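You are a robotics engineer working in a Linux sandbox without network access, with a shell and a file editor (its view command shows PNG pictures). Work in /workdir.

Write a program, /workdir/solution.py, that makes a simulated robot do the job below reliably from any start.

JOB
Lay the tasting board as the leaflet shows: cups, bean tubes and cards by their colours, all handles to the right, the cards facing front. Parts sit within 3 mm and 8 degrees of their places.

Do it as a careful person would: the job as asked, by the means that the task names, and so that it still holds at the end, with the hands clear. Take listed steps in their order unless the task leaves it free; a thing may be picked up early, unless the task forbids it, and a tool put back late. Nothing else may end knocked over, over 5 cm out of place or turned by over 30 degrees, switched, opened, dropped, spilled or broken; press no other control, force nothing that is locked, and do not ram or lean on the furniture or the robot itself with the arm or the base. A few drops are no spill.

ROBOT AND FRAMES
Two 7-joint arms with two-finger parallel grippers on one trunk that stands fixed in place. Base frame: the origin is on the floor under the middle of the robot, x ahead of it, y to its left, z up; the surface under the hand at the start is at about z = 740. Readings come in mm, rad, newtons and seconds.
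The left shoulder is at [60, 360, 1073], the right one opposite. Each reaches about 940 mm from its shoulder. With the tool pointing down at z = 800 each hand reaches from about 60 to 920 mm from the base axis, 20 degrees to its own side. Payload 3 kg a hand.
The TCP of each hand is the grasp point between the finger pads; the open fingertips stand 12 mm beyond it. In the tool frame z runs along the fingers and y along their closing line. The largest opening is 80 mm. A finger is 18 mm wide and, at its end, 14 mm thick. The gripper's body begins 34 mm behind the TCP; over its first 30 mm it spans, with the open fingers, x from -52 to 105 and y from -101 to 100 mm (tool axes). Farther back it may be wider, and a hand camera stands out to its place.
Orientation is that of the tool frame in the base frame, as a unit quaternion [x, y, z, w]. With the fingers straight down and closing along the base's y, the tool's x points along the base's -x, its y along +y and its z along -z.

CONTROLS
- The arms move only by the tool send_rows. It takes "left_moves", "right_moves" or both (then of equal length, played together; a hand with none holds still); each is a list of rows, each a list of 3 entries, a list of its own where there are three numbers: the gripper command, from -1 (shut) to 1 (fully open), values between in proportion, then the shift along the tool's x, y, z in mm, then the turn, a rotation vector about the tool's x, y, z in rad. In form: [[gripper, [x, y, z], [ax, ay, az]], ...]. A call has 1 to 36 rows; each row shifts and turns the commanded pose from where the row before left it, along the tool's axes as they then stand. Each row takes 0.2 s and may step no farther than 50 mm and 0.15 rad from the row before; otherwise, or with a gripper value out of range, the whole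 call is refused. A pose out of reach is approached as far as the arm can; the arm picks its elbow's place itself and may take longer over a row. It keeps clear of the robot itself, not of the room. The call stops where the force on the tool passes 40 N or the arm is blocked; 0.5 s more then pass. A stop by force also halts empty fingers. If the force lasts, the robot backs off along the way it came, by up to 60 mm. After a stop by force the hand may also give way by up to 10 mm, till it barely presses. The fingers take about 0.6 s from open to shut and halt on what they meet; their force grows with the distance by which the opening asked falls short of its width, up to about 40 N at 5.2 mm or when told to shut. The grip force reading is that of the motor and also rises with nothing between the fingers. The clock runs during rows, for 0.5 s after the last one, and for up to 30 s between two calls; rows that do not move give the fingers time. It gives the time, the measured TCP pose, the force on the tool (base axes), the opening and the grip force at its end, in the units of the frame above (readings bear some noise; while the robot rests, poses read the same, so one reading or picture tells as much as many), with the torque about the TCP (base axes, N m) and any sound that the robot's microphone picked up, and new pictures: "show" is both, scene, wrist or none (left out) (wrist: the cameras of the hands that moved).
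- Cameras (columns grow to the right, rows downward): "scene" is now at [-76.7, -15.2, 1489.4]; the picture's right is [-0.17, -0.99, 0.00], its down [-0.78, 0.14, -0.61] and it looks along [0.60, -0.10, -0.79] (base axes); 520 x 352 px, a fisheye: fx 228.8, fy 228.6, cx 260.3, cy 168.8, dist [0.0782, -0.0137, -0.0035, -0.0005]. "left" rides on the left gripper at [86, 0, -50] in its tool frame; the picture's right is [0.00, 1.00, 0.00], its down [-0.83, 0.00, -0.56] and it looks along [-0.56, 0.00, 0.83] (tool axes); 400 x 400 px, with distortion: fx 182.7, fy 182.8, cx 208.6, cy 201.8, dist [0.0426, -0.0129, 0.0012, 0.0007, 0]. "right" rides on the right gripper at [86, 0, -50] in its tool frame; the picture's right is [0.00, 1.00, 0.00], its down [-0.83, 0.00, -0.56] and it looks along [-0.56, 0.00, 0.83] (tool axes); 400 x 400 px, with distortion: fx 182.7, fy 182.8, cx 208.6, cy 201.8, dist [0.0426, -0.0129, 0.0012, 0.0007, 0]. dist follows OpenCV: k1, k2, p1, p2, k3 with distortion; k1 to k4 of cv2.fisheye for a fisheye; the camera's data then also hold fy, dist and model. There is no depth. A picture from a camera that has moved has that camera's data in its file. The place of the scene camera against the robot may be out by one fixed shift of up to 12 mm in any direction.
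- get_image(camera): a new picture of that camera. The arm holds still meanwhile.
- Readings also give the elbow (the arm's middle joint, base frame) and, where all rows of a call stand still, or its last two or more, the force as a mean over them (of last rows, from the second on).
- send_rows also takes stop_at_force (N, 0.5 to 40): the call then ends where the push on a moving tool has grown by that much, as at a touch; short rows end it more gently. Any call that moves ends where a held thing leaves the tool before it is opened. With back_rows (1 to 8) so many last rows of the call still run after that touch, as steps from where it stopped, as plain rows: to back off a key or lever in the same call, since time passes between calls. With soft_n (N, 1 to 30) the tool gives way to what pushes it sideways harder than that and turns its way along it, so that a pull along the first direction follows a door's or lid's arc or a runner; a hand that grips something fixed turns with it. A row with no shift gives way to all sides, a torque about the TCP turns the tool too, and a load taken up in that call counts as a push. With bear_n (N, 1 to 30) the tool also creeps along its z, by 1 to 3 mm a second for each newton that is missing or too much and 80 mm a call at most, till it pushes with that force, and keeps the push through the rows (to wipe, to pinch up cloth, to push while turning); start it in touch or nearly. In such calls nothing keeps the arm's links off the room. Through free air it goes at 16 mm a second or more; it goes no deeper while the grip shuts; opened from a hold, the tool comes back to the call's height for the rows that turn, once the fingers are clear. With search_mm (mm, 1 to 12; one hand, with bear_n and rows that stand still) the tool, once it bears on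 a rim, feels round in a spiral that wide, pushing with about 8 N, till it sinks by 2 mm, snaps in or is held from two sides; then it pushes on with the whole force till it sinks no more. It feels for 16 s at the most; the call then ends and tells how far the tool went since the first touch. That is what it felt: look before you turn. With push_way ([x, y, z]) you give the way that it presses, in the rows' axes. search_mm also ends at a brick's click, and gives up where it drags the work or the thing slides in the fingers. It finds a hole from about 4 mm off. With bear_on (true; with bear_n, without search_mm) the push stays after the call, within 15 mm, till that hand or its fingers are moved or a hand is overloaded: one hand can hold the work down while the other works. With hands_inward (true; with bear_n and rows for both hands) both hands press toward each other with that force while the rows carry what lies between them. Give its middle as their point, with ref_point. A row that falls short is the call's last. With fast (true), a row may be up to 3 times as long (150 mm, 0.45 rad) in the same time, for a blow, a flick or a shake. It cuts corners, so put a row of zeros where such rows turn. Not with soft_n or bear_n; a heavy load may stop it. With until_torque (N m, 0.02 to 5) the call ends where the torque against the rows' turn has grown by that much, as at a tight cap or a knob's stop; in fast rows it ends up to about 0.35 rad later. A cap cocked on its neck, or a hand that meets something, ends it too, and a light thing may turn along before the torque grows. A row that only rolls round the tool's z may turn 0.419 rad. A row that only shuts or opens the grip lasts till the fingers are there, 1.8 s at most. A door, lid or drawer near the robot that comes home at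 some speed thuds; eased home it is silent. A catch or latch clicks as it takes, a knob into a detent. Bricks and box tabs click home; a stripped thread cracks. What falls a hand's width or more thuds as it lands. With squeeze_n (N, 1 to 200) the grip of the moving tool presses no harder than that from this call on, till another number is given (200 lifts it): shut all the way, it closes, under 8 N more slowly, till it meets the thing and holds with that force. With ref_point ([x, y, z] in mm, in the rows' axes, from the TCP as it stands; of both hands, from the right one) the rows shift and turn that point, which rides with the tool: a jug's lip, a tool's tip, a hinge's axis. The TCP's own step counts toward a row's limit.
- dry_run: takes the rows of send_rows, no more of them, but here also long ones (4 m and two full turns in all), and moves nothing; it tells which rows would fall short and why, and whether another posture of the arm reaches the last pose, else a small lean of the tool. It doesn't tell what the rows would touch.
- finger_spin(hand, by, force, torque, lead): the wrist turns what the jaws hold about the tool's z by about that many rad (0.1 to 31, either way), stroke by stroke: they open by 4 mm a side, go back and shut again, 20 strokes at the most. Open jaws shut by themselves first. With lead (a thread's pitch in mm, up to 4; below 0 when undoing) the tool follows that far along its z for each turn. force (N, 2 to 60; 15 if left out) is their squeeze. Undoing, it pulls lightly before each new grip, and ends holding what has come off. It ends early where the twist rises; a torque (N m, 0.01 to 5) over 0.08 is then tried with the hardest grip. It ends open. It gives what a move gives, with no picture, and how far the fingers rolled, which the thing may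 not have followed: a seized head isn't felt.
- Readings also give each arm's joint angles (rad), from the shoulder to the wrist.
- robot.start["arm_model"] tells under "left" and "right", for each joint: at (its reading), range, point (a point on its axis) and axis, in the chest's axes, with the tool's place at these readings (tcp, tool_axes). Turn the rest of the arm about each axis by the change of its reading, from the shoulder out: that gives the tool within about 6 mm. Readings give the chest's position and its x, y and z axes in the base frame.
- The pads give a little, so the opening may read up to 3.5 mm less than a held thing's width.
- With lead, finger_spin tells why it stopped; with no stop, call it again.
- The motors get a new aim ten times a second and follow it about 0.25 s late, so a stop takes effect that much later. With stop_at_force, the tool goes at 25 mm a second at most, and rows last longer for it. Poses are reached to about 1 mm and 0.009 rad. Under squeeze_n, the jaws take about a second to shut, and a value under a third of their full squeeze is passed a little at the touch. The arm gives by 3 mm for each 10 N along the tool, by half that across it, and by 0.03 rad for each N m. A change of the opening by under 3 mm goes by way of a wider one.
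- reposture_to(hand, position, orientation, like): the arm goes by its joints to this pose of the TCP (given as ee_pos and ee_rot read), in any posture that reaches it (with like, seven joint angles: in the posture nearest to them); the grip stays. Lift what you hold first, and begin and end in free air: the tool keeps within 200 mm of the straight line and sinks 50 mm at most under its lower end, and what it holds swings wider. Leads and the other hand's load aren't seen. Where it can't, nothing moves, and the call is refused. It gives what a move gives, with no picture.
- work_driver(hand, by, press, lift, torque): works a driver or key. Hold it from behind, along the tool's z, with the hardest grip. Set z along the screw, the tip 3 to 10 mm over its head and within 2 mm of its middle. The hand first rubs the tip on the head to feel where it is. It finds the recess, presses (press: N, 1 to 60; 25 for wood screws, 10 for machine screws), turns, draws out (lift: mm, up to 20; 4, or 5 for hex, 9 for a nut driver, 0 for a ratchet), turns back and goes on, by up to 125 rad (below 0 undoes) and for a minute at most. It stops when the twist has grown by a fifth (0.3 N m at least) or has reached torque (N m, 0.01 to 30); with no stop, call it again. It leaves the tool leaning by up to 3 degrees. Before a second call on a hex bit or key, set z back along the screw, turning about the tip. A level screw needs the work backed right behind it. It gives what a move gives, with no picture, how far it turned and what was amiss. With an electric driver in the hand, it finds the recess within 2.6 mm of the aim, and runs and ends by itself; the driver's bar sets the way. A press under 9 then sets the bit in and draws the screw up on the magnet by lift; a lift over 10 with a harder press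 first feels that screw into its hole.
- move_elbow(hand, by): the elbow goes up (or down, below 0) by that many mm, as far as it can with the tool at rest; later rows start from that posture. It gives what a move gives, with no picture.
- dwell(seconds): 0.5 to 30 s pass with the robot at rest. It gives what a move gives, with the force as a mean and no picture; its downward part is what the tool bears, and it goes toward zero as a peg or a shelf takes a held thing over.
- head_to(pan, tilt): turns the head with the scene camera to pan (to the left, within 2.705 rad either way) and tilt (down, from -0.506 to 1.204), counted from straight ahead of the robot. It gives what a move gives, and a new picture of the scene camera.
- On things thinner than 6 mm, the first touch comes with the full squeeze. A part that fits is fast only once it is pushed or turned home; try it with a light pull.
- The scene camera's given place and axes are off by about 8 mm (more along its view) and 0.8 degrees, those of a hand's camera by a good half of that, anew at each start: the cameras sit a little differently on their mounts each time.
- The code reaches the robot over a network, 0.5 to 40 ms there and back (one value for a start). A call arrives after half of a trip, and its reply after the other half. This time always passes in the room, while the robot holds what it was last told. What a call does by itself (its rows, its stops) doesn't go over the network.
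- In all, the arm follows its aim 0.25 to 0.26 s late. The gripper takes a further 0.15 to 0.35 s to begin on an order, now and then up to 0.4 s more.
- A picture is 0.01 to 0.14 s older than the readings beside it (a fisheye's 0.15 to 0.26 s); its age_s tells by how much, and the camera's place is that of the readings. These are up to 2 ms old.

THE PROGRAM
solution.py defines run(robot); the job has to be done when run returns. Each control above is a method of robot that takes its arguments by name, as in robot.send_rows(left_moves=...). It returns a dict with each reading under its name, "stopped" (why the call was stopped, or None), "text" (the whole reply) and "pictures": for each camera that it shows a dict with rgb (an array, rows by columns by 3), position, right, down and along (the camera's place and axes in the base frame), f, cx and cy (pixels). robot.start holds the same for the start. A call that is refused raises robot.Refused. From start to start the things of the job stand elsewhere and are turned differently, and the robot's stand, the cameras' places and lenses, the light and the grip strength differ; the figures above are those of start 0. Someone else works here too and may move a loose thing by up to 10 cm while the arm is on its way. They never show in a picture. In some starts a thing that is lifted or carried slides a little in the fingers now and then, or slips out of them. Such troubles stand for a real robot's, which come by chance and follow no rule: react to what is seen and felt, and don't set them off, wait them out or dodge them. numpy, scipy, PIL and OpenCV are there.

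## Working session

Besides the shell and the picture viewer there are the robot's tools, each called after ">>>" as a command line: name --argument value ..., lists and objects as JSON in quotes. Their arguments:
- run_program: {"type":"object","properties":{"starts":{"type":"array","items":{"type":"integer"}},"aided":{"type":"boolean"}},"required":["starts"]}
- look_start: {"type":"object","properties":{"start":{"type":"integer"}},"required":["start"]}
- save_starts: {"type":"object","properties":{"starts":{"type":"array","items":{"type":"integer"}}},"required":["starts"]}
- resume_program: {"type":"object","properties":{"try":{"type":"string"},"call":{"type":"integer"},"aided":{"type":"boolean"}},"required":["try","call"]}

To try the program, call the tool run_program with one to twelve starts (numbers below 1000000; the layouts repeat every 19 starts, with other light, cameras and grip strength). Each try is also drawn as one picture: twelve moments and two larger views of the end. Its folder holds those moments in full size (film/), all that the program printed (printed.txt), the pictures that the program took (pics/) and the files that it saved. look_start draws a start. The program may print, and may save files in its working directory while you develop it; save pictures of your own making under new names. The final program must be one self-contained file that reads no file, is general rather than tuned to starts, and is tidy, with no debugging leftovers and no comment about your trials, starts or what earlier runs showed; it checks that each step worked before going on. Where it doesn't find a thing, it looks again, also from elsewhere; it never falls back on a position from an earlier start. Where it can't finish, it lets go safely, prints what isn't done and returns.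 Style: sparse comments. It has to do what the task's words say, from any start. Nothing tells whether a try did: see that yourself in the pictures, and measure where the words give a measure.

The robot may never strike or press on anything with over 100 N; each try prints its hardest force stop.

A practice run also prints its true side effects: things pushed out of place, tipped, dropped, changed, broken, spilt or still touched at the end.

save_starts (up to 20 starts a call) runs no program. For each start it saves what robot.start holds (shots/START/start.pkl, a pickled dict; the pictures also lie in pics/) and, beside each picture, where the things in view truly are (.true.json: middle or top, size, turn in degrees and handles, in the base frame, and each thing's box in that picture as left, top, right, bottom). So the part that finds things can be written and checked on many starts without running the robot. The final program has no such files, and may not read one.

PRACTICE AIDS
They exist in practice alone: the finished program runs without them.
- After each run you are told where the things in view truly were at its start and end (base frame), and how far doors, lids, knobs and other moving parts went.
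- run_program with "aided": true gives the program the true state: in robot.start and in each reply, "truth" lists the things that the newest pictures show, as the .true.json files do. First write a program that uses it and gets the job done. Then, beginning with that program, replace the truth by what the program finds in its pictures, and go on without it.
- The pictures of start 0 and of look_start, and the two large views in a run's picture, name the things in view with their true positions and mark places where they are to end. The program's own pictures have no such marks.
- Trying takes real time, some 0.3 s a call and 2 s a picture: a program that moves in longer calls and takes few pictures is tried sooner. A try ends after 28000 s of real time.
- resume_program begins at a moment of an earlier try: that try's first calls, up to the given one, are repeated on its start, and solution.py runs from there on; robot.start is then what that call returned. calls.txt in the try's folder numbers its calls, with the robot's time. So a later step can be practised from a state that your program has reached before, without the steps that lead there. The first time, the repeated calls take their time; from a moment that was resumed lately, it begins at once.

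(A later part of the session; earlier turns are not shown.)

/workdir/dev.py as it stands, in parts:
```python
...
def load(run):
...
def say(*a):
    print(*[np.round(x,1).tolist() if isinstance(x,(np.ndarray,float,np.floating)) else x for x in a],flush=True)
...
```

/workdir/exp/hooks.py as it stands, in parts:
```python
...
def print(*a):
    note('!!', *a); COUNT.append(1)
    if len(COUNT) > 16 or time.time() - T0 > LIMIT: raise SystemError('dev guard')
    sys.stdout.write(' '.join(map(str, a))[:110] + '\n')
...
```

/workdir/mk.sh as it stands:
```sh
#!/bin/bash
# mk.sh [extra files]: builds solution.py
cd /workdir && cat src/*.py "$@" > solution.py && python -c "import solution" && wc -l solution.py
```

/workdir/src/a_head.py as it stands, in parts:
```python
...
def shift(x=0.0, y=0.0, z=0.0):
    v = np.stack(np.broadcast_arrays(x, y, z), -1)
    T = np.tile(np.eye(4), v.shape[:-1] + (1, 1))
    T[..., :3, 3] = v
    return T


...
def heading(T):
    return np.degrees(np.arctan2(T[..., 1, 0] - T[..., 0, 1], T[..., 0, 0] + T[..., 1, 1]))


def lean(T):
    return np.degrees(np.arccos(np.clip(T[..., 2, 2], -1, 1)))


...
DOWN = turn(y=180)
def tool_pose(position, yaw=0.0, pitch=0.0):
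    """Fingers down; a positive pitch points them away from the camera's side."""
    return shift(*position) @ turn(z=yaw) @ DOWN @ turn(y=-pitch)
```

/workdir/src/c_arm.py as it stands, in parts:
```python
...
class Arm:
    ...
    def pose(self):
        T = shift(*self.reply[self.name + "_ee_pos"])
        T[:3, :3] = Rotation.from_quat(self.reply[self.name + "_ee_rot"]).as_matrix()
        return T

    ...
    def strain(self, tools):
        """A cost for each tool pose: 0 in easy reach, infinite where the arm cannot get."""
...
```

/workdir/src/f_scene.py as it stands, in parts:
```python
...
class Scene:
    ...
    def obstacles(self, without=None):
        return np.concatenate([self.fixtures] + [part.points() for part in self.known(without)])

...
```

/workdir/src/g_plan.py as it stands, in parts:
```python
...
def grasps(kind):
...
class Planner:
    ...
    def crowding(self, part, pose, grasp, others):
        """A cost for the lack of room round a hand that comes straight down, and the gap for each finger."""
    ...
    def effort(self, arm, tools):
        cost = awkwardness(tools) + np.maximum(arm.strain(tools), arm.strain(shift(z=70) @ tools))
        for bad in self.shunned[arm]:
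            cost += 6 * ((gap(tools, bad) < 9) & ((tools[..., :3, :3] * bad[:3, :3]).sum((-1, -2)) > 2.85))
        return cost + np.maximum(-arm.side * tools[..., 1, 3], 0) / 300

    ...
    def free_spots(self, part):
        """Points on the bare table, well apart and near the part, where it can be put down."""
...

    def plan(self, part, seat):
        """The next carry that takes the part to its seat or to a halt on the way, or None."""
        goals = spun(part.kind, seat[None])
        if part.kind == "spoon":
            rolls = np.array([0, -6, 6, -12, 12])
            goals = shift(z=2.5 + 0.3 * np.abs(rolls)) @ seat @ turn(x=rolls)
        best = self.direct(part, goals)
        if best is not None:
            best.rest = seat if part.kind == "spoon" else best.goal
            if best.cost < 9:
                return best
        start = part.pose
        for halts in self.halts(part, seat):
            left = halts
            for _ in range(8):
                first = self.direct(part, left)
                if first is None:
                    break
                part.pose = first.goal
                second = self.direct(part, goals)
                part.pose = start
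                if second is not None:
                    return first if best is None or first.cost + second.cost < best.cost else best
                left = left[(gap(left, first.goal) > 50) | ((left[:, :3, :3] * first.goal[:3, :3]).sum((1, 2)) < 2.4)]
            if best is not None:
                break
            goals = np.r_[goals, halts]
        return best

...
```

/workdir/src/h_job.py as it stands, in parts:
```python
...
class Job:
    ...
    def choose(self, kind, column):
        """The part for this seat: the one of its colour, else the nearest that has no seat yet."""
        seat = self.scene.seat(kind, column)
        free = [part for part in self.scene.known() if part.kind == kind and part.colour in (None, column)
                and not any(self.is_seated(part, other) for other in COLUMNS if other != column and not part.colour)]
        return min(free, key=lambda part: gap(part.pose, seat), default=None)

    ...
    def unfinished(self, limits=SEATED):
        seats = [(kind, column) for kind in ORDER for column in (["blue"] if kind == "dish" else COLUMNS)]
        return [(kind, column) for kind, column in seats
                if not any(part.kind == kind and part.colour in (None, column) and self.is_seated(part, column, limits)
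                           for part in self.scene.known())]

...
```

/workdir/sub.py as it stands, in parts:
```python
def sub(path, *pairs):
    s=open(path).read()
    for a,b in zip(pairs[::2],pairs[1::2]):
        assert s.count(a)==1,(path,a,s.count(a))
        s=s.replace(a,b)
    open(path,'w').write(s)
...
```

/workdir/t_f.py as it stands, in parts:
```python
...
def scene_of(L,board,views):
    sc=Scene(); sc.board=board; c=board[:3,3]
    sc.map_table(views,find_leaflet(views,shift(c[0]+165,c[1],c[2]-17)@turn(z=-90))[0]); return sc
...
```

```bash
cd /workdir && cat src/h_job.py
```

```text
# ---------------------------------------------------------------- the job

# Viewpoints for the left hand, mirrored for the right one: ahead of and beside the board's middle, height, yaw, pitch.
CALIBRATION_VIEWS = ((-20, 0, 260, 0, -25), (-20, 0, 240, 60, -15), (-20, 0, 240, -120, -15), (-20, 0, 220, -30, 12),
                     (-20, 60, 200, 0, -25))
SURVEY_VIEWS = ((-140, 70), (-140, 220), (0, 280), (150, 250), (160, 390), (150, 530), (0, 540), (0, 410), (-140, 370),
                (-140, 510))
SEATED = 2.4, 6.0       # distance and angle within which a part counts as seated
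PROBES = [(0, 0), (0, 0)] + [r * np.array([np.cos(a), np.sin(a)]) for r in (1.0, 2.0, 3.0)
                             for a in np.radians((0, 180, 90, 270)) + (r == 2) * np.pi / 4]


class Job:
    def __init__(self, robot):
        self.arms = [Arm(robot, name) for name in SIDE]
        self.scene = Scene()
        self.planner = Planner(self.scene, self.arms)

    # ------------------------------------------------------------ moving and looking

    def travel(self, arm, goal):
        for other in self.arms:
            if other is not arm and goal is not arm.home and gap(other.aim, other.home) > 30:
                self.travel(other, other.home)
        arm.raise_elbow()
        arm.run(self.planner.route(arm, goal))

    def pictures(self, arm, viewpoints):
        views = []
        for viewpoint in viewpoints:
            viewpoint[1, 3] = np.clip(viewpoint[1, 3], *(self.scene.ends + (170, -170)))
            try:
                self.travel(arm, viewpoint)
            except Trouble as why:
                print(why)
            views.append(arm.look())
        return views

    def look_round(self, centre, height, spread):
        arm = min(self.arms, key=lambda a: norm(a.shoulder[:2] - centre[:2]))
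        targets = np.r_[ring(spread, 0, 4), [[0, 0, 0]]] + (centre[0] + 10, centre[1], self.scene.table)
        return self.pictures(arm, [arm.viewpoint(target, height, 0, -24) for target in targets])

    def look_over_table(self, offset=0.0, yaw=0.0):
        x, y = self.scene.board[:2, 3]
        return [view for arm in self.arms for view in self.pictures(arm, [
            arm.viewpoint((x + ahead + offset, y + (aside + offset) * arm.side, self.scene.table), 245, yaw * arm.side, -22)
            for ahead, aside in SURVEY_VIEWS])]

    def spot_board(self):
        for x, y in ((560, 30), (560, -250), (560, 300), (400, 0), (720, 0)):
            arm = self.arms[y < 0]
            views = self.pictures(arm, [arm.viewpoint((x, y, self.scene.table), 420, 0, -14)])
            board, contrast = guess_board(views, self.scene.table + BOARD_THICK)
            if contrast > 0.11:
                yield board

    def find_board(self):
        """Locates the board and, with it as the gauge, the hands' cameras; returns the pictures of it."""
        for rough in self.spot_board():
            views = [view for arm in self.arms for view in self.pictures(arm, [
                arm.viewpoint(rough[:3, 3] + (ahead, aside * arm.side, 0), height, yaw * arm.side, pitch)
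                for ahead, aside, height, yaw, pitch in CALIBRATION_VIEWS])]
            rough = guess_board(views, rough[2, 3])[0]
            for half_turn in (180, 0):
                for arm in self.arms:
                    arm.mount = np.eye(4)
                board, share = fit_board(views, rough @ turn(z=half_turn), self.arms)
                if share > 0.75:
                    self.scene.board = board
                    for view in views:
                        if view.arm.white is None:
                            view.arm.white = colour_cast([v for v in views if v.arm is view.arm], board)
                        view.mask_fingers()
                    return views
        raise Trouble("the board was not found")

    def follow_board(self):
        """Finds the board again after it seemed to have moved."""
        for rough in itertools.chain([self.scene.board], self.spot_board()):
            views = self.look_round(rough[:3, 3], 270, 90)
            starts = [rough, guess_board(views, rough[2, 3])[0]]
            board, share = max((fit_board(views, T @ turn(z=half_turn)) for T in starts for half_turn in (0, 180)),
                               key=lambda result: result[1])
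            if share > 0.55:
                return self.scene.move_board(board)
        raise Trouble("the board was lost from sight")

    def survey(self):
        scene = self.scene
        views = self.find_board()
        behind = shift(scene.board[0, 3] + 170, scene.board[1, 3], scene.table + 7) @ turn(z=-90)
        leaflet, value = find_leaflet(views, behind)
        if value < 0.3:
            views += self.look_round(behind[:3, 3], 420, 120)
            leaflet, value = find_leaflet(views, behind)
        if value < 0.3:
            raise Trouble("the leaflet, which stands in the hands' way, was not found")
        scene.fixtures = apply(leaflet, LEAFLET_SURFACE)
        views += self.look_over_table()
        scene.map_table(views, leaflet)
        self.take_stock(views, scene.open)

    def take_stock(self, views, region):
        """Measures the parts that are known in the region, and searches it for those that are missing."""
        scene = self.scene
        for part in scene.known():
            if region[cells(part.centre())] and len(best_views(views, part.centre(), 3)) == 3:
                pose, match = scene.measure(part, part.pose, views)
                stays = deviation(part.kind, pose, part.pose)[0] < 3
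                is_there = match > (FAINT_MATCH if stays else CLEAR_MATCH) and not scene.is_phantom(part.kind, pose)
                part.pose = pose if is_there else None
        missing = [part for part in scene.parts if part.pose is None]
        for _, group in itertools.groupby(missing, str):
            group, doubtful = list(group), []
            for pose, match in scene.search(group[0], views, region, len(group))[:len(group) + 3]:
                if group and match < CLEAR_MATCH:
                    closer = self.look_round((pose @ middle(group[0].kind))[:3, 3], 190, 55)
                    pose, match = scene.measure(group[0], pose, closer)
                if group and match >= CLEAR_MATCH:
                    group.pop().pose = pose
                elif match > FAIR_MATCH:
                    doubtful.append((match, pose))
            for part, (_, pose) in zip(group, sorted(doubtful, key=lambda result: -result[0])):
                part.pose = pose

    def review(self, centre):
        self.take_stock(self.look_round(centre, 250, 85), norm(FLOOR_PLAN[..., :2] - centre[:2]) < 190)

    def sight(self, arm, part, pose, tolerance, needed):
        """The part's pose in a new picture, which has to show it near the given pose."""
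        spread = (3, 3, 0, 0, 0, spin_spread(part.kind, pose, 2))
        seen, match = fit(part, pose, [arm.look()], spread, hidden=self.scene.hidden(part.kind, pose), prior=0.02)
        distance, angle = deviation(part.kind, seen, pose)
        if match < needed or distance > tolerance or angle > 10:
            raise Trouble(f"the {part} is not where it should be")
        return seen

    # ------------------------------------------------------------ carrying one part

    def check_grip(self, arm, grasp):
        if not max(grasp.width - 9, 0.4 * grasp.width) < arm.width() < grasp.width + 5:
            arm.load.pose, arm.load = arm.pose() @ arm.held, None
            raise EmptyHand(f"the {arm.name} hand holds nothing")

    def take(self, part, plan, needed):
        arm, grasp = plan.arm, plan.grasp
        self.travel(arm, shift(z=70) @ part.pose @ grasp.tool)
        part.pose = self.sight(arm, part, part.pose, 4, needed)
        tool = part.pose @ grasp.tool
        arm.opening = plan.take_opening
        arm.move(shift(z=max(part.points()[:, 2].max() - tool[2, 3] + 24, 25)) @ tool, step=25)
        arm.settle(tool)
        arm.feel_down(tool[2, 3] - 0.6)
        if gap(arm.pose(), tool) > 3:
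            self.planner.shunned[arm].append(tool)
            raise Trouble(f"something is in the way at the {part}")
        part.pose = self.sight(arm, part, part.pose, 3, FAINT_MATCH)
        arm.set_fingers(0)
        held = inv(arm.pose()) @ part.pose
        arm.load, arm.held = part, shift(y=-apply(held, grasp.contact[None])[0, 1]) @ held
        try:
            self.check_grip(arm, grasp)
        except EmptyHand:
            self.planner.shunned[arm].append(tool)
            self.scene.doubt(part)
            raise
        arm.move(shift(z=22) @ arm.aim, step=8)

    def check_load(self, arm, view):
        """Follows the part if it has slid or swung in the fingers."""
        part, tool = arm.load, arm.pose()
        pose, pivot = tool @ arm.held, tool @ shift(z=3)
        seen, match = fit(part, pose, [view], (1, 0.6, 1, 0, 1.2, 0), pivot, levels=(1, 1, 0, 0, 0), prior=0.015)
        for slide in [shift(z=-down) for down in (0, 7, 14)] + [shift(*tool[:3, 0] * along) for along in (-9, 9)]:
            other, better = fit(part, slide @ pose, [view], (3.5, 0.5, 3.5, 0, 7, 0), pivot, levels=(2, 2, 2, 1, 1, 1, 0, 0, 0))
            if better > match + 0.15:
                seen, match = other, better
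        distance, angle = deviation(part.kind, seen, pose)
        if match > FAINT_MATCH and (distance > 1.8 or angle > 3):
            arm.held = inv(tool) @ seen

    def check_board(self, view, goal):
        """Follows small shifts of the board; returns the goal where it is now."""
        scene = self.scene
        board, share = fit_board([view], scene.board, reaches=(6, 4, 2))
        moved = board @ inv(scene.board) @ goal
        if share < 0.25 or gap(moved, goal) > 5:
            raise BoardMoved(f"the board is not where the {view.arm.name} hand expects it")
        if share < 0.5 or gap(moved, goal) < 1:
            return goal
        scene.move_board(board)
        return moved

    def put(self, plan, goal):
        """Takes the load to the goal and lowers it there, trying again nearby while it catches on a rim."""
        arm, part, scene = plan.arm, plan.arm.load, self.scene
        on_board = scene.over_board(goal[:3, 3])
        depth = max(scene.hidden(part.kind, goal) + 3, 0)
        self.travel(arm, goal @ inv(arm.held))
        for count, probe in enumerate(PROBES):
            self.check_grip(arm, plan.grasp)
            if count % 4 < 2:
                view = arm.look()
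                self.check_load(arm, view)
                if on_board and not count:
                    goal = self.check_board(view, goal)
            tool = shift(*probe) @ goal @ inv(arm.held)
            arm.move(shift(z=max(arm.aim[2, 3] - tool[2, 3], depth + 8)) @ tool, step=8)
            arm.move(shift(z=depth + 5) @ tool, step=12)
            arm.settle(tool, 0.4)
            arm.feel_down(tool[2, 3] - 3, force=5, step=2)
            self.check_grip(arm, plan.grasp)
            if arm.pose()[2, 3] - tool[2, 3] < max(depth - 8, 4 if depth > 5 else 9):
                return goal
            arm.move(shift(z=depth + 12) @ tool, step=8)
        raise Trouble(f"the {part} does not go down")

    def let_go(self, arm, opening):
        arm.load = None
        arm.set_fingers(opening)
        arm.move(shift(z=25) @ arm.aim, step=8)
        arm.move(shift(z=45) @ arm.aim, step=25)
        arm.set_fingers(FULL_OPENING)

    def carry(self, part, plan, needed):
        arm, origin = plan.arm, part.pose
        try:
            self.take(part, plan, needed)
            goal = self.put(plan, plan.goal)
        except Trouble:
            self.back_off(plan, origin)
            raise
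        part.pose = goal @ inv(plan.goal) @ plan.rest
        self.let_go(arm, plan.put_opening)
        part.pose = self.sight(arm, part, part.pose, 5, FAINT_MATCH)

    def back_off(self, plan, origin):
        """Frees the hand after a failed step; a part that it still holds goes back where it came from."""
        arm, part = plan.arm, plan.arm.load
        try:
            if part is not None:
                self.check_grip(arm, plan.grasp)
                self.planner.shunned[arm].append(plan.goal @ plan.grasp.tool)
                self.put(plan, origin)
        except Trouble as why:
            print(why)
            if arm.load is not None:
                arm.feel_down(arm.pose()[2, 3] + self.scene.table - lowest(part.kind, arm.pose() @ arm.held) - 5)
        if arm.load is not None:
            part.pose = arm.pose() @ arm.held
        if arm.opening < FULL_OPENING:
            self.let_go(arm, max(arm.opening, plan.put_opening))

    # ------------------------------------------------------------ laying the board

    def is_seated(self, part, column, limits=SEATED):
        return part.pose is not None and all(np.less(deviation(part.kind, part.pose, self.scene.seat(part.kind, column)), limits))

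    def choose(self, kind, column):
        """The part for this seat: the one of its colour, else the nearest that has no seat yet."""
        seat = self.scene.seat(kind, column)
        free = [part for part in self.scene.known() if part.kind == kind and part.colour in (None, column)
                and not any(self.is_seated(part, other) for other in COLUMNS if other != column and not part.colour)]
        return min(free, key=lambda part: gap(part.pose, seat), default=None)

    def feasible_plan(self, part, seat):
        for _ in range(8):
            plan = self.planner.plan(part, seat)
            if plan is None:
                break
            take, put = part.pose @ plan.grasp.tool, plan.goal @ plan.grasp.tool
            way = shift(z=70) @ take, take, shift(z=40) @ take, shift(z=40) @ put, put, shift(z=70) @ put
            if plan.arm.can_reach(*way):
                return plan
            self.planner.shunned[plan.arm].append(put if plan.arm.can_reach(*way[:3]) else take)
        return None

    def lay(self, kind, column):
        searches, needed = 0, FAIR_MATCH
        for _ in range(10):
            part = self.choose(kind, column)
            if part is None:
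                searches += 1
                if searches > 2:
                    return
                self.take_stock(self.look_over_table(*((50, 25), (-35, -25))[searches - 1]), self.scene.open)
                continue
            if self.is_seated(part, column):
                return
            plan = self.feasible_plan(part, self.scene.seat(kind, column))
            if plan is None:
                return print(f"no way was found to move the {part}")
            before = part.pose
            try:
                self.carry(part, plan, needed)
                if self.is_seated(part, column):
                    return
                self.review(part.centre())
            except Trouble as why:
                print(why)
                self.review(part.centre())
                if isinstance(why, BoardMoved):
                    self.follow_board()
            needed = FAINT_MATCH if part.pose is not None and gap(part.pose, before) < 3 else FAIR_MATCH

    def unfinished(self, limits=SEATED):
        seats = [(kind, column) for kind in ORDER for column in (["blue"] if kind == "dish" else COLUMNS)]
        return [(kind, column) for kind, column in seats
                if not any(part.kind == kind and part.colour in (None, column) and self.is_seated(part, column, limits)
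                           for part in self.scene.known())]

    def inspect(self):
        scene = self.scene
        targets = apply(scene.board, np.array([[-170, 70, 0], [-170, -80, 0], [-20, -80, 0], [-20, 70, 0], [150, 70, 0], [150, -80, 0]]))
        arm = self.arms[bool(scene.board[1, 3] < 0)]
        views = self.pictures(arm, [arm.viewpoint(target + (20, 0, 0), 230, 0, -24) for target in targets])
        board, share = fit_board(views, scene.board, reaches=(5, 3, 2))
        if share > 0.5:
            scene.move_board(board)
        else:
            self.follow_board()
        self.take_stock(views, scene.over_board(FLOOR_PLAN, 60))

    def work(self):
        for arm in self.arms:
            self.travel(arm, arm.home)
        self.survey()
        for _ in range(3):
            for kind, column in self.unfinished():
                self.lay(kind, column)
            self.inspect()
            if not self.unfinished():
                break

    def finish(self):
        for arm in self.arms:
            try:
                self.travel(arm, arm.home)
            except Trouble as why:
                print(why)
        left = self.unfinished((3, 8))
        print("Not done: " + ", ".join(f"{kind} of the {column} column" for kind, column in left) if left else "The board is laid.")


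def run(robot):
    job = Job(robot)
    try:
        job.work()
    except (Trouble, robot.Refused) as why:
        print("Gave up:", why)
    job.finish()
```

```bash
cd /workdir && cat dev.py t_p.py sub.py lm.py && ls runs
```

```text
import pickle,time,sys,glob
import numpy as np
from lm import lmont
import solution as S
from solution import *
class FakeArm(Arm):
    def __init__(s,name):
        s.name=name; s.side=1 if name=='left' else -1; s.mount=np.eye(4); s.l=None; s.white=0; s.shoulder=np.array([60,360.*s.side,1073.]); s.home=tool_pose((420,490*s.side,1080)); s.aim=s.home; s.opening=80
    def pose(s): return s.l['tool']
    def width(s): return s.l['width']
    def can_reach(s,*t): return True
def truth_parts(truth):
    out=[]
    for t in truth or []:
        w=t['name'].split(); kind={'pot':'dish'}.get(w[-1],w[-1])
        if kind not in HEIGHT: continue
        T=shift(*t['centre'])@turn(z=t['yaw'])@shift(-9.5 if kind=='cup' else 0,0,-HEIGHT[kind]/2)
        p=Part(kind,w[0] if w[0] in COLUMNS else None,T); p.tilt=t['tilt']; out.append(p)
    return out
def load(run):
    L=pickle.load(open(f'runs/{run}/log.pkl','rb'))
    arms={n:FakeArm(n) for n in('left','right')}
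    b=[l for l in L if l['tag']=='board'][0]
    for n in arms: arms[n].mount=b['mounts'][n]
    for l in L:
        if 'pic' in l:
            a=arms[l['hand']]; a.l=l; l['view']=View(l['pic'],a)
    base=[l for l in L if l['tag'] in('cal','survey')]
    board=b['board']
    if run<'013': board,q=fit_board([l['view'] for l in base],board,list(arms.values()),reaches=(3,2))
    for n,a in arms.items(): a.white=colour_cast([l['view'] for l in L if l['tag']=='cal' and l['hand']==n],board)
    parts=[]
    for l in base:
        for n in truth_parts(l['truth']):
            if not any(o.kind==n.kind and gap(o.pose,n.pose)<5 for o in parts): parts.append(n)
    return L,arms,board,[l['view'] for l in base],parts
def say(*a):
    print(*[np.round(x,1).tolist() if isinstance(x,(np.ndarray,float,np.floating)) else x for x in a],flush=True)
OLD=['009_start0','011_start1','011_start2','011_start5','011_start13']
NEW=['013_start%d'%k for k in (3,4,6,7,8,9,10,12,15,17)]
def show(v,E,pose,size=400,pad=1.25):
    M=inv(v.camera)@pose; eye=-M[:3,:3].T@M[:3,3]
    l,r=((E[:,k:k+3]*(eye-E[:,:3])).sum(1)>0 for k in(6,9)); e=E[(l^r)|(l&(E[:,12]==1))|(E[:,12]==2)]
    a,b=(v.project(apply(pose,e[:,:3]+s*e[:,3:6])) for s in(-.2,.2)); ok=(np.abs(a-200)<230).all(1); a,b=a[ok],b[ok]
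    c=(a.min(0)+a.max(0))/2; k=size/(np.ptp(a,axis=0).max()*pad+6)
    im=cv2.warpAffine(v.rgb,np.array([[k,0,size/2-k*c[0]],[0,k,size/2-k*c[1]]]),(size,size),flags=cv2.INTER_CUBIC); im=np.clip(im*220/np.percentile(im,98),0,255).astype(np.uint8)
    for p,q in zip(a,b): cv2.line(im,*[tuple((((x-c)*k+size/2)*16).astype(int).tolist()) for x in(p,q)],(255,0,255),1,cv2.LINE_AA,4)
    return im
def hload(run):
    L=pickle.load(open(f'runs/{run}/log.pkl','rb'))
    arms={n:FakeArm(n) for n in('left','right')}
    b=[l for l in L if l['tag']=='board'][0]
    for n in arms: arms[n].mount=b['mounts'][n]; arms[n].white=b['white'][n]
    class Lz(dict):
        def __missing__(l,k):
            a=arms[l['hand']]; a.l=l; l['view']=View(l['pic'],a); return l['view']
    L=[Lz(l) for l in L]
    sc=Scene(); sc.board=b['board']
    for l in L:
        if l['tag']=='map': sc.fixtures,sc.inside,sc.bare,sc.open=l['maps']; sc.inside=sc.inside.astype(float); sc.ends=l.get('ends',sc.ends)
    return L,arms,sc
def tr(l,word):
    return [(t['name'],t['centre'],t['yaw'],t['tilt']) for t in l['truth'] or [] if word in t['name']]
from t_f import *
for run in sys.argv[1:]:
    L,arms,board,views,parts=load(run); sc=scene_of(L,board,views); t=time.time(); w=[]
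    for p in parts:
        if p.tilt>20: p.pose=max((sc.measure(p,shift(*p.centre()[:2],740)@turn(z=y)@FALLEN['glass'][0],views) for y in range(0,360,15)),key=lambda r:r[1])[0] if run[-1]=='6' else shift(*p.centre()[:2],740)@turn(z=7)@FALLEN['glass'][0]
    sc.parts=parts; J=Job.__new__(Job); J.arms=list(arms.values()); J.scene=sc; J.planner=Planner(sc,J.arms); t1=time.time()-t
    for kind,col in J.unfinished():
        for k in range(4):
            p=J.choose(kind,col)
            if p is None or J.is_seated(p,col): break
            t=time.time(); pl=J.feasible_plan(p,sc.seat(kind,col))
            if not pl: w.append(f'{kind} NONE'); break
            a=pl.arm; a.aim=p.pose@pl.grasp.tool; a.load=p; a.held=inv(pl.grasp.tool); a.l=dict(width=pl.grasp.width); r=J.planner.route(a,pl.goal@pl.grasp.tool); a.load=None
            h=max(apply(T@a.held,SURFACE[kind])[:,2].min() for T in r)-764
            w.append(f"{kind}:{a.name[0]}{pl.cost:.1f}/h{h:.0f}"+(f"/t{180-lean(a.aim):.0f},{180-lean(pl.goal@pl.grasp.tool):.0f}" if lean(pl.goal@pl.grasp.tool)<178 or lean(a.aim)<178 else '')+(f"[{time.time()-t:.0f}s]" if time.time()-t>3 else '')); p.pose=pl.rest
    print(run[9:],'%.0fs'%t1,' '.join(w),flush=True)
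def sub(path, *pairs):
    s=open(path).read()
    for a,b in zip(pairs[::2],pairs[1::2]):
        assert s.count(a)==1,(path,a,s.count(a))
        s=s.replace(a,b)
    open(path,'w').write(s)
def between(path, a, b, new):
    s=open(path).read(); assert s.count(a)==1,(path,a); i=s.index(a); j=s.index(b,i+1) if b else len(s)
    open(path,'w').write(s[:i]+new+s[j:])
import sys,pickle,numpy as np
from PIL import Image, ImageDraw
def lmont(items,out,cols=4,scale=1.0,rot=True):
    w=int(400*scale)
    W=Image.new('RGB',(cols*w,((len(items)+cols-1)//cols)*w))
    for k,(name,a) in enumerate(items):
        im=Image.fromarray(np.clip(a,0,255).astype(np.uint8))
        if rot: im=im.rotate(180)
        im=im.resize((w,w),Image.BICUBIC)
        ImageDraw.Draw(im).text((4,4),name,fill=(255,255,0),font_size=14)
        W.paste(im,((k%cols)*w,(k//cols)*w))
    W.save(out)
if __name__=='__main__':
    L=pickle.load(open(f'runs/{sys.argv[1]}/log.pkl','rb'))
    sel=sys.argv[4:]
    items=[(f"{i} {l['tag']} {l.get('kind','')}",l['pic']['rgb']) for i,l in enumerate(L) if 'pic' in l and (str(i) in sel or l['tag'] in sel or l['tag']+':'+str(l.get('kind')) in sel)]
    lmont(items,'v/m.png',int(sys.argv[2]),float(sys.argv[3]))
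002_start1
003_start13
004_start13
005_start0
006_start0
007_start0
008_start0
009_start0
010_start15
011_start1
011_start13
011_start2
011_start5
012_start0
012_start1
012_start2
013_start10
013_start12
013_start15
013_start17
013_start3
013_start4
013_start6
013_start7
013_start8
013_start9
014_start0
014_start3
015_start0
016_start3
```

```bash
cd /workdir && ls runs/015_start0 runs/016_start3; tail -5 runs/015_start0/printed.txt; export OMP_NUM_THREADS=1; ./mk.sh; cat > t_q.py <<'E'
from t_f import *
L,arms,board,views,parts=load('013_start15'); sc=scene_of(L,board,views)
sc.parts=parts; J=Job.__new__(Job); J.arms=list(arms.values()); J.scene=sc; J.planner=P=Planner(sc,J.arms)
say('board',board[:3,3],heading(board),sc.ends)
for p in parts: say(str(p),p.pose[:3,3],heading(p.pose))
for kind,col in J.unfinished():
    p=J.choose(kind,col)
    if p is None: continue
    if kind=='cup' and col=='red':
        seat=sc.seat(kind,col); say('seat',seat[:3,3],heading(seat))
        others=sc.obstacles(without=p)
        for name,pose in(('take',p.pose),('put',seat)):
            G=[g for g in P.grasps['cup']]
            tools=np.array([pose@g.tool for g in G])
            room=np.array([P.crowding(p,pose,g,others)[0] for g in G])
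            for a in J.arms:
                e=P.effort(a,tools); ok=np.isfinite(e)&np.isfinite(room)
                say(name,a.name,'effort ok',np.isfinite(e).sum(),'room ok',np.isfinite(room).sum(),'both',ok.sum(), (e+room).min())
                for i in np.argsort(e+room)[:5]: say('   ',G[i].contact,180-lean(tools[i]),heading(tools[i]@DOWN),e[i],room[i])
        break
    p.pose=sc.seat(kind,col)
E
python t_q.py
```

```text
runs/015_start0:
calls.txt
film
film.png
pics
printed.txt
rec.pkl
solution.py

runs/016_start3:
calls.txt
film
film.png
out.txt
pics
printed.txt
solution.py
over [-0.6 -0.9  0.5] [-0.14  0.08 -0.09]
lower [-0.1 -0.8 -0.5] [-0.14  0.08 -0.09]
settle [-0.2 -0.2 -0.5] [-0.14  0.08 -0.09]
feel [-0.2 -1.  -0.5] [-0.14  0.08 -0.09]
up [-0.4  0.5  0. ] [-0.14  0.08 -0.09]
1561 solution.py
board [623.6, -89.9, 763.3] 99.3 [-828.0, 768.0]
red card [609.0, -363.0, 748.0] -90.0
red tube [719.0, -441.0, 748.0] -90.0
glass [435.0, 179.0, 748.0] 59.0
red cup [662.2, 318.1, 748.0] -73.0
spoon [496.0, -501.0, 756.2] 0.0
green card [729.0, -362.0, 748.0] -90.0
green tube [509.0, -442.0, 748.0] -90.0
glass [555.0, 212.0, 748.0] -93.0
green cup [478.9, 326.0, 748.0] -108.0
spoon [614.0, -501.0, 756.2] 0.0
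blue card [489.0, -363.0, 748.0] -90.0
blue tube [614.0, -442.0, 748.0] -90.0
glass [637.0, 208.0, 748.0] -93.0
blue cup [570.0, 322.1, 748.0] -58.0
spoon [732.0, -500.0, 756.2] 0.0
dish [420.0, 59.0, 740.0] -151.0
seat [683.9, -223.9, 753.3] 99.3
take left effort ok 1002 room ok 729 both 727 0.0
    [0.0, 0.0, 41.0] 0.0 -73.0 0.0 0.0
    [0.0, 0.0, 41.0] 0.0 -58.0 0.0 0.0
    [0.0, 0.0, 41.0] 0.0 -43.0 0.0 0.0
    [0.0, 0.0, 41.0] 0.0 -28.0 0.0 0.0
    [0.0, 0.0, 41.0] 0.0 -118.0 0.0 0.0
take right effort ok 0 room ok 729 both 0 inf
    [0.0, 0.0, 41.0] 0.0 -73.0 inf 0.0
    [0.0, 0.0, 41.0] 0.0 -58.0 inf 0.0
    [0.0, 0.0, 41.0] 0.0 -43.0 inf 0.0
    [0.0, 0.0, 41.0] 0.0 -28.0 inf 0.0
    [0.0, 0.0, 41.0] 0.0 -13.0 inf 0.0
put left effort ok 124 room ok 183 both 0 inf
    [0.0, 0.0, 41.0] 0.0 99.3 inf inf
    [0.0, 0.0, 41.0] 0.0 114.3 inf inf
    [0.0, 0.0, 41.0] 0.0 129.3 inf inf
    [0.0, 0.0, 41.0] 0.0 144.3 inf 1.9
    [0.0, 0.0, 41.0] 0.0 159.3 inf 0.3
put right effort ok 980 room ok 183 both 183 0.0
    [0.0, 0.0, 41.0] 0.0 159.3 0.0 0.0
    [0.0, 0.0, 46.0] 0.0 159.3 0.0 0.0
    [0.0, 0.0, 46.0] 0.0 39.3 0.0 0.0
    [0.0, 0.0, 46.0] 0.0 159.3 0.0 0.0
    [0.0, 0.0, 46.0] 0.0 -20.7 0.0 0.0
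```

```bash
cd /workdir && export OMP_NUM_THREADS=1; cat > t_q.py <<'E'
from t_f import *
L,arms,board,views,parts=load('013_start15'); sc=scene_of(L,board,views)
sc.parts=parts; J=Job.__new__(Job); J.arms=list(arms.values()); J.scene=sc; J.planner=P=Planner(sc,J.arms)
for kind,col in J.unfinished():
    p=J.choose(kind,col)
    if p is None: continue
    if kind=='cup' and col=='red':
        seat=sc.seat(kind,col)
        sp=P.free_spots(p)
        for T in sp:
            say(T[:3,3],[float(np.round(a.strain(tool_pose(T[:3,3]+(0,0,110))),1)) for a in J.arms])
        break
    p.pose=sc.seat(kind,col)
E
python t_q.py; cat t_f.py | head -30
```

```text
[772.0, 212.0, 739.3] [0.0, inf]
[792.0, 280.0, 739.3] [0.0, inf]
[836.0, 176.0, 739.3] [inf, inf]
[456.0, -12.0, 739.3] [0.0, 0.0]
[468.0, -88.0, 739.3] [0.0, 0.0]
[788.0, 356.0, 739.3] [0.0, inf]
[856.0, 244.0, 739.3] [inf, inf]
[852.0, 320.0, 739.3] [0.9, inf]
[480.0, -160.0, 739.3] [0.0, 0.0]
[908.0, 180.0, 739.3] [inf, inf]
from dev import *
def scene_of(L,board,views):
    sc=Scene(); sc.board=board; c=board[:3,3]
    sc.map_table(views,find_leaflet(views,shift(c[0]+165,c[1],c[2]-17)@turn(z=-90))[0]); return sc
if __name__=='__main__':
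  for run in sys.argv[1:]:
    L,arms,board,views,parts=load(run); t0=time.time(); sc=scene_of(L,board,views); txt=[]
    for key in dict.fromkeys((p.kind,p.colour) for p in sc.parts):
        group=[p for p in sc.parts if (p.kind,p.colour)==key]; kind=key[0]; true=[q for q in parts if (q.kind,q.colour)==key]; t=time.time()
        out=sc.search(group[0],views,sc.open,len(group)); w=[]
        for T,s in out:
            p=Part(*key,T); tr=min(true,key=lambda q:norm(q.centre()-p.centre()),default=None)
            d=norm(tr.centre()-p.centre()) if tr else 99; dy=0 if kind in SPINS_FREELY else wrap(heading(T)-heading(tr.pose))
            good=d<5 and abs(dy)<10 and abs(lean(T)-tr.tilt)<3
            w.append(f"{s*100:.0f}"+(''+(f"({d:.0f},{dy:.0f})" if d>2.9 or abs(dy)>3 else '') if good else f'n({d:.0f},{dy:.0f},{lean(T):.0f})' if d<30 else 'x'))
        for p,(T,s) in zip(group,out): p.pose=T
        txt.append((kind+' ')*(key[1] in(None,'red'))+','.join(w)+(f'[{time.time()-t:.0f}s]' if time.time()-t>8 else ''))
    print(run[4:],' '.join(txt),f'{time.time()-t0:.0f}s',flush=True)
```

```bash
cd /workdir && export OMP_NUM_THREADS=1; python - <<'E'
from sub import *
sub('src/g_plan.py',
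'''        start = part.pose
        for halts in self.halts(part, seat):
            left = halts
''','''        start, finishers = part.pose, self.within_reach(seat[None])
        for halts in self.halts(part, seat):
            left = halts[(self.within_reach(halts) & finishers).any(0) | ~finishers.any()]
''',
'''    def plan(self, part, seat):''','''    def within_reach(self, poses):
        """For each arm, which of these places a hand that points down can get to."""
        tools = shift(*poses[:, :3, 3].T) @ shift(z=90) @ DOWN
        return np.array([np.isfinite(arm.strain(tools)) for arm in self.arms])

    def plan(self, part, seat):''')
sub('src/h_job.py','''        left = self.unfinished((3, 8))
        print("Not done: " + ", ".join(f"{kind} of the {column} column" for kind, column in left) if left else "The board is laid.")
''','''        left = [kind if kind == "dish" else f"{kind} of the {column} column" for kind, column in self.unfinished((3, 8))]
        print("Not done: " + ", ".join(left) if left else "The board is laid.")
''')
E
./mk.sh; python t_p.py 013_start15 013_start7; ./mk.sh exp/hooks.py
```

```text
1566 solution.py
15 2s card:r1.7/h11 card:r2.1/h12 card:r2.0/h11/t15,15 tube:r0.9/h11 tube:r1.2/h24 tube:r1.6/h11 glass:r2.7/h34/t15,15 glass:l1.7/h11 glass:l1.0/h11 dish:l0.7/h13 cup:l1.4/h12 cup:r2.1/h80/t15,15 cup:l3.6/h19 cup:l2.6/h11 spoon:r4.3/h42 spoon:r2.8/h53/t0,6 spoon:r3.5/h56/t0,6
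7 2s card:r4.3/h12/t35,35 card:r2.8/h12 card:r1.5/h12/t15,15 tube:r2.3/h12/t15,15 tube:r1.4/h12 tube:r0.9/h12 glass:l0.6/h12 glass:l0.9/h12 glass:l1.4/h16 dish:l2.5/h13 cup:l2.0/h12 cup:l2.4/h15 cup:l2.7/h14/t15,15 spoon:r4.8/h23/t0,6 spoon:r4.1/h23/t0,6 spoon:r3.8/h23/t0,6
1622 solution.py
```

>>> run_program --starts '[0,3,6,15]' --aided true

```text
start 0: the program crashed; ended at 928 s after 734 calls; force stops 0; side effects: none; picture: runs/017_start0/film.png
truly, at the start (base frame, mm): tasting board middle [592.0, -52.0, 752.0], turned -89.0 degrees; red origin card middle [590.0, -316.0, 779.0], turned -90.0 degrees; red bean tube middle [700.0, -395.0, 791.0], turned -90.0 degrees; small water glass middle [622.0, 220.0, 784.0], turned 174.0 degrees; red tasting cup middle [683.0, 354.0, 774.0], turned 35.0 degrees; tasting spoon middle [477.0, -454.0, 759.0], turned 0.0 degrees; green origin card middle [710.0, -316.0, 779.0], turned -90.0 degrees; green bean tube middle [490.0, -395.0, 791.0], turned -90.0 degrees; small water glass middle [698.0, 260.0, 784.0], turned -35.0 degrees; green tasting cup middle [471.0, 371.0, 774.0], turned -108.0 degrees; tasting spoon middle [595.0, -454.0, 759.0], turned 0.0 degrees; blue origin card middle [470.0, -316.0, 779.0], turned -90.0 degrees; blue bean tube middle [595.0, -395.0, 791.0], turned -90.0 degrees; small water glass middle [436.0, 152.0, 776.0], turned -162.0 degrees; blue tasting cup middle [570.0, 368.0, 774.0], turned -58.0 degrees; tasting spoon middle [713.0, -454.0, 759.0], turned 0.0 degrees
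truly, at the end (base frame, mm): tasting board middle [592.0, -52.0, 752.0], turned -89.0 degrees; red origin card middle [672.0, 86.0, 781.0], turned -90.0 degrees; red bean tube middle [621.0, 56.0, 789.0], turned -44.0 degrees; small water glass middle [620.0, 106.0, 790.0], turned 161.0 degrees; red tasting cup middle [552.0, 81.0, 780.0], turned -89.0 degrees; tasting spoon middle [504.0, 80.0, 765.0], turned -88.0 degrees; green origin card middle [673.0, -22.0, 781.0], turned -89.0 degrees; green bean tube middle [622.0, -51.0, 789.0], turned -59.0 degrees; small water glass middle [623.0, -110.0, 790.0], turned -65.0 degrees; green tasting cup middle [554.0, -27.0, 780.0], turned -87.0 degrees; tasting spoon middle [504.0, -14.0, 765.0], turned -89.0 degrees; blue origin card middle [675.0, -130.0, 781.0], turned -89.0 degrees; blue bean tube middle [625.0, -159.0, 789.0], turned -74.0 degrees; small water glass middle [621.0, -1.0, 790.0], turned -176.0 degrees; blue tasting cup middle [555.0, -135.0, 780.0], turned -89.0 degrees; sugar cube pot middle [813.0, 343.0, 761.0], turned 62.0 degrees
the dish is not where it should be
the dish is not where it should be
the dish is not where it should be
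the dish is not where it should be
the dish is not where it should be
the dish is not where it should be
the dish is not where it should be
the dish is not where it should be
the dish is not where it should be
the dish is not where it should be
the red cup is not where it should be
the red cup is not where it should be
no way was found to move the spoon
no way was found to move the spoon
no way was found to move the spoon
no way was found to move the dish
Traceback (most recent call last):
  File "solution.py", line 1510, in lay
    self.carry(part, plan, needed)
    ~~~~~~~~~~^^^^^^^^^^^^^^^^^^^^
  File "solution.py", line 1450, in carry
    part.pose = self.sight(arm, part, part.pose, 5, FAINT_MATCH)
                ~~~~~~~~~~^^^^^^^^^^^^^^^^^^^^^^^^^^^^^^^^^^^^^^
  File "solution.py", line 1350, in sight
    raise Trouble(f"the {part} is not where it should be")
<run_path>.Trouble: the spoon is not where it should be

During handling of the above exception, another exception occurred:

Traceback (most recent call last):
  File "solution.py", line 1619, in run
    try: _run(robot)
         ~~~~^^^^^^^
  File "solution.py", line 1563, in run
    job.work()
    ~~~~~~~~^^
  File "solution.py", line 1545, in work
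    self.lay(kind, column)
    ~~~~~~~~^^^^^^^^^^^^^^
  File "solution.py", line 1515, in lay
    print(why)
    ~~~~~^^^^^
  File "solution.py", line 1576, in print
    if len(COUNT) > 16 or time.time() - T0 > LIMIT: raise SystemError('dev guard')
                                                    ^^^^^^^^^^^^^^^^^^^^^^^^^^^^^^
SystemError: dev guard

start 3: the program crashed; ended at 729 s after 606 calls; force stops 0; side effects: none; picture: runs/017_start3/film.png
truly, at the start (base frame, mm): tasting board middle [591.0, 111.0, 752.0], turned -93.0 degrees; red origin card middle [575.0, -171.0, 779.0], turned -87.0 degrees; red bean tube middle [690.0, -243.0, 791.0], turned -87.0 degrees; small water glass middle [429.0, 253.0, 776.0], turned 164.0 degrees; red tasting cup middle [662.0, 493.0, 774.0], turned -69.0 degrees; tasting spoon middle [471.0, -315.0, 759.0], turned 3.0 degrees; green origin card middle [695.0, -164.0, 779.0], turned -87.0 degrees; green bean tube middle [480.0, -256.0, 791.0], turned -87.0 degrees; small water glass middle [695.0, 375.0, 784.0], turned 64.0 degrees; green tasting cup middle [472.0, 489.0, 774.0], turned -104.0 degrees; tasting spoon middle [589.0, -308.0, 759.0], turned 3.0 degrees; blue origin card middle [456.0, -178.0, 779.0], turned -87.0 degrees; blue bean tube middle [585.0, -250.0, 791.0], turned -87.0 degrees; small water glass middle [438.0, 382.0, 784.0], turned 109.0 degrees; blue tasting cup middle [572.0, 492.0, 774.0], turned -54.0 degrees; tasting spoon middle [706.0, -301.0, 759.0], turned 3.0 degrees
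truly, at the end (base frame, mm): tasting board middle [591.0, 111.0, 752.0], turned -93.0 degrees; red origin card middle [679.0, 243.0, 781.0], turned -92.0 degrees; red bean tube middle [690.0, -243.0, 791.0], turned -87.0 degrees; small water glass middle [624.0, 160.0, 790.0], turned 161.0 degrees; red tasting cup middle [559.0, 245.0, 780.0], turned -94.0 degrees; tasting spoon middle [471.0, -315.0, 759.0], turned 3.0 degrees; green origin card middle [674.0, 136.0, 781.0], turned -92.0 degrees; green bean tube middle [480.0, -256.0, 791.0], turned -87.0 degrees; small water glass middle [629.0, 266.0, 790.0], turned 47.0 degrees; green tasting cup middle [472.0, 489.0, 774.0], turned -104.0 degrees; tasting spoon middle [589.0, -308.0, 759.0], turned 3.0 degrees; blue origin card middle [670.0, 27.0, 781.0], turned -92.0 degrees; blue bean tube middle [585.0, -250.0, 791.0], turned -87.0 degrees; small water glass middle [619.0, 52.0, 790.0], turned 76.0 degrees; blue tasting cup middle [572.0, 492.0, 774.0], turned -54.0 degrees; tasting spoon middle [706.0, -301.0, 759.0], turned 3.0 degrees
no way was found to move the red tube
no way was found to move the green tube
no way was found to move the blue tube
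the glass is not where it should be
the glass is not where it should be
the glass is not where it should be
the glass is not where it should be
the glass is not where it should be
the green cup is not where it should be
the green cup is not where it should be
the green cup is not where it should be
the green cup is not where it should be
the green cup is not where it should be
the green cup is not where it should be
the green cup is not where it should be
the green cup is not where it should be
Traceback (most recent call last):
  File "solution.py", line 1510, in lay
    self.carry(part, plan, needed)
    ~~~~~~~~~~^^^^^^^^^^^^^^^^^^^^
  File "solution.py", line 1443, in carry
    self.take(part, plan, needed)
    ~~~~~~~~~^^^^^^^^^^^^^^^^^^^^
  File "solution.py", line 1372, in take
    part.pose = self.sight(arm, part, part.pose, 3, FAINT_MATCH)
                ~~~~~~~~~~^^^^^^^^^^^^^^^^^^^^^^^^^^^^^^^^^^^^^^
  File "solution.py", line 1350, in sight
    raise Trouble(f"the {part} is not where it should be")
<run_path>.Trouble: the green cup is not where it should be

During handling of the above exception, another exception occurred:

Traceback (most recent call last):
  File "solution.py", line 1619, in run
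    try: _run(robot)
         ~~~~^^^^^^^
  File "solution.py", line 1563, in run
    job.work()
    ~~~~~~~~^^
  File "solution.py", line 1545, in work
    self.lay(kind, column)
    ~~~~~~~~^^^^^^^^^^^^^^
  File "solution.py", line 1515, in lay
    print(why)
    ~~~~~^^^^^
  File "solution.py", line 1576, in print
    if len(COUNT) > 16 or time.time() - T0 > LIMIT: raise SystemError('dev guard')
                                                    ^^^^^^^^^^^^^^^^^^^^^^^^^^^^^^
SystemError: dev guard

start 6: the program crashed; ended at 1055 s after 859 calls; force stops 0; side effects: none; picture: runs/017_start6/film.png
truly, at the start (base frame, mm): tasting board middle [660.0, -38.0, 752.0], turned -86.0 degrees; red origin card middle [635.0, -316.0, 779.0], turned -91.0 degrees; red bean tube middle [744.0, -397.0, 791.0], turned -91.0 degrees; small water glass middle [488.0, 139.0, 761.0], turned -13.0 degrees; red tasting cup middle [697.0, 359.0, 774.0], turned -70.0 degrees; tasting spoon middle [520.0, -451.0, 759.0], turned -1.0 degrees; green origin card middle [755.0, -318.0, 779.0], turned -91.0 degrees; green bean tube middle [534.0, -393.0, 791.0], turned -91.0 degrees; small water glass middle [491.0, 52.0, 776.0], turned -150.0 degrees; green tasting cup middle [502.0, 347.0, 774.0], turned -83.0 degrees; tasting spoon middle [638.0, -454.0, 759.0], turned -1.0 degrees; blue origin card middle [515.0, -313.0, 779.0], turned -91.0 degrees; blue bean tube middle [639.0, -395.0, 791.0], turned -91.0 degrees; small water glass middle [674.0, 257.0, 784.0], turned -90.0 degrees; blue tasting cup middle [607.0, 359.0, 774.0], turned -55.0 degrees; tasting spoon middle [756.0, -456.0, 759.0], turned -1.0 degrees
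truly, at the end (base frame, mm): tasting board middle [660.0, -38.0, 752.0], turned -86.0 degrees; red origin card middle [732.0, 103.0, 781.0], turned -86.0 degrees; red bean tube middle [682.0, 72.0, 789.0], turned -57.0 degrees; small water glass middle [693.0, -94.0, 790.0], turned -46.0 degrees; red tasting cup middle [613.0, 92.0, 780.0], turned -86.0 degrees; tasting spoon middle [520.0, -451.0, 759.0], turned -1.0 degrees; green origin card middle [739.0, -4.0, 781.0], turned -86.0 degrees; green bean tube middle [690.0, -35.0, 789.0], turned -58.0 degrees; small water glass middle [686.0, 13.0, 790.0], turned -146.0 degrees; green tasting cup middle [620.0, -15.0, 780.0], turned -90.0 degrees; tasting spoon middle [638.0, -454.0, 759.0], turned -1.0 degrees; blue origin card middle [747.0, -113.0, 781.0], turned -87.0 degrees; blue bean tube middle [697.0, -144.0, 789.0], turned -72.0 degrees; small water glass middle [679.0, 121.0, 790.0], turned -101.0 degrees; blue tasting cup middle [627.0, -123.0, 780.0], turned -87.0 degrees; tasting spoon middle [756.0, -456.0, 759.0], turned -1.0 degrees
the dish is not where it should be
the dish is not where it should be
the dish is not where it should be
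the dish is not where it should be
the dish is not where it should be
the dish is not where it should be
the dish is not where it should be
the dish is not where it should be
the dish is not where it should be
the dish is not where it should be
the red cup is not where it should be
the red cup is not where it should be
the red cup is not where it should be
the red cup is not where it should be
the red cup does not go down
no way was found to move the spoon
Traceback (most recent call last):
  File "solution.py", line 1619, in run
    try: _run(robot)
         ~~~~^^^^^^^
  File "solution.py", line 1563, in run
    job.work()
    ~~~~~~~~^^
  File "solution.py", line 1545, in work
    self.lay(kind, column)
    ~~~~~~~~^^^^^^^^^^^^^^
  File "solution.py", line 1507, in lay
    return print(f"no way was found to move the {part}")
  File "solution.py", line 1576, in print
    if len(COUNT) > 16 or time.time() - T0 > LIMIT: raise SystemError('dev guard')
                                                    ^^^^^^^^^^^^^^^^^^^^^^^^^^^^^^
SystemError: dev guard

start 15: the program ran to its end; ended at 985 s after 709 calls; force stops 0; side effects: none; picture: runs/017_start15/film.png
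truly, at the start (base frame, mm): tasting board middle [623.0, -90.0, 752.0], turned 99.0 degrees; red origin card middle [609.0, -363.0, 779.0], turned -90.0 degrees; red bean tube middle [719.0, -441.0, 791.0], turned -90.0 degrees; small water glass middle [435.0, 179.0, 784.0], turned 59.0 degrees; red tasting cup middle [665.0, 309.0, 774.0], turned -73.0 degrees; tasting spoon middle [496.0, -501.0, 759.0], turned 0.0 degrees; green origin card middle [729.0, -362.0, 779.0], turned -90.0 degrees; green bean tube middle [509.0, -442.0, 791.0], turned -90.0 degrees; small water glass middle [555.0, 212.0, 784.0], turned -93.0 degrees; green tasting cup middle [476.0, 317.0, 774.0], turned -108.0 degrees; tasting spoon middle [614.0, -501.0, 759.0], turned 0.0 degrees; blue origin card middle [489.0, -363.0, 779.0], turned -90.0 degrees; blue bean tube middle [614.0, -442.0, 791.0], turned -90.0 degrees; small water glass middle [637.0, 208.0, 784.0], turned -93.0 degrees; blue tasting cup middle [575.0, 314.0, 774.0], turned -58.0 degrees; tasting spoon middle [732.0, -500.0, 759.0], turned 0.0 degrees
truly, at the end (base frame, mm): tasting board middle [623.0, -90.0, 752.0], turned 99.0 degrees; red origin card middle [564.0, -237.0, 781.0], turned 99.0 degrees; red bean tube middle [610.0, -202.0, 789.0], turned -66.0 degrees; small water glass middle [584.0, -37.0, 790.0], turned 39.0 degrees; red tasting cup middle [682.0, -215.0, 780.0], turned 100.0 degrees; tasting spoon middle [695.0, 5.0, 764.0], turned 102.0 degrees; green origin card middle [547.0, -131.0, 781.0], turned 100.0 degrees; green bean tube middle [593.0, -95.0, 789.0], turned -51.0 degrees; small water glass middle [602.0, -143.0, 790.0], turned -128.0 degrees; green tasting cup middle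 [665.0, -108.0, 780.0], turned 99.0 degrees; tasting spoon middle [713.0, -105.0, 764.0], turned 100.0 degrees; blue origin card middle [529.0, -23.0, 781.0], turned 99.0 degrees; blue bean tube middle [575.0, 12.0, 789.0], turned -50.0 degrees; small water glass middle [619.0, -250.0, 790.0], turned -99.0 degrees; blue tasting cup middle [647.0, -2.0, 780.0], turned 100.0 degrees; tasting spoon middle [731.0, -212.0, 764.0], turned 100.0 degrees
the glass is not where it should be
no way was found to move the spoon
the right hand holds nothing
The board is laid.
```

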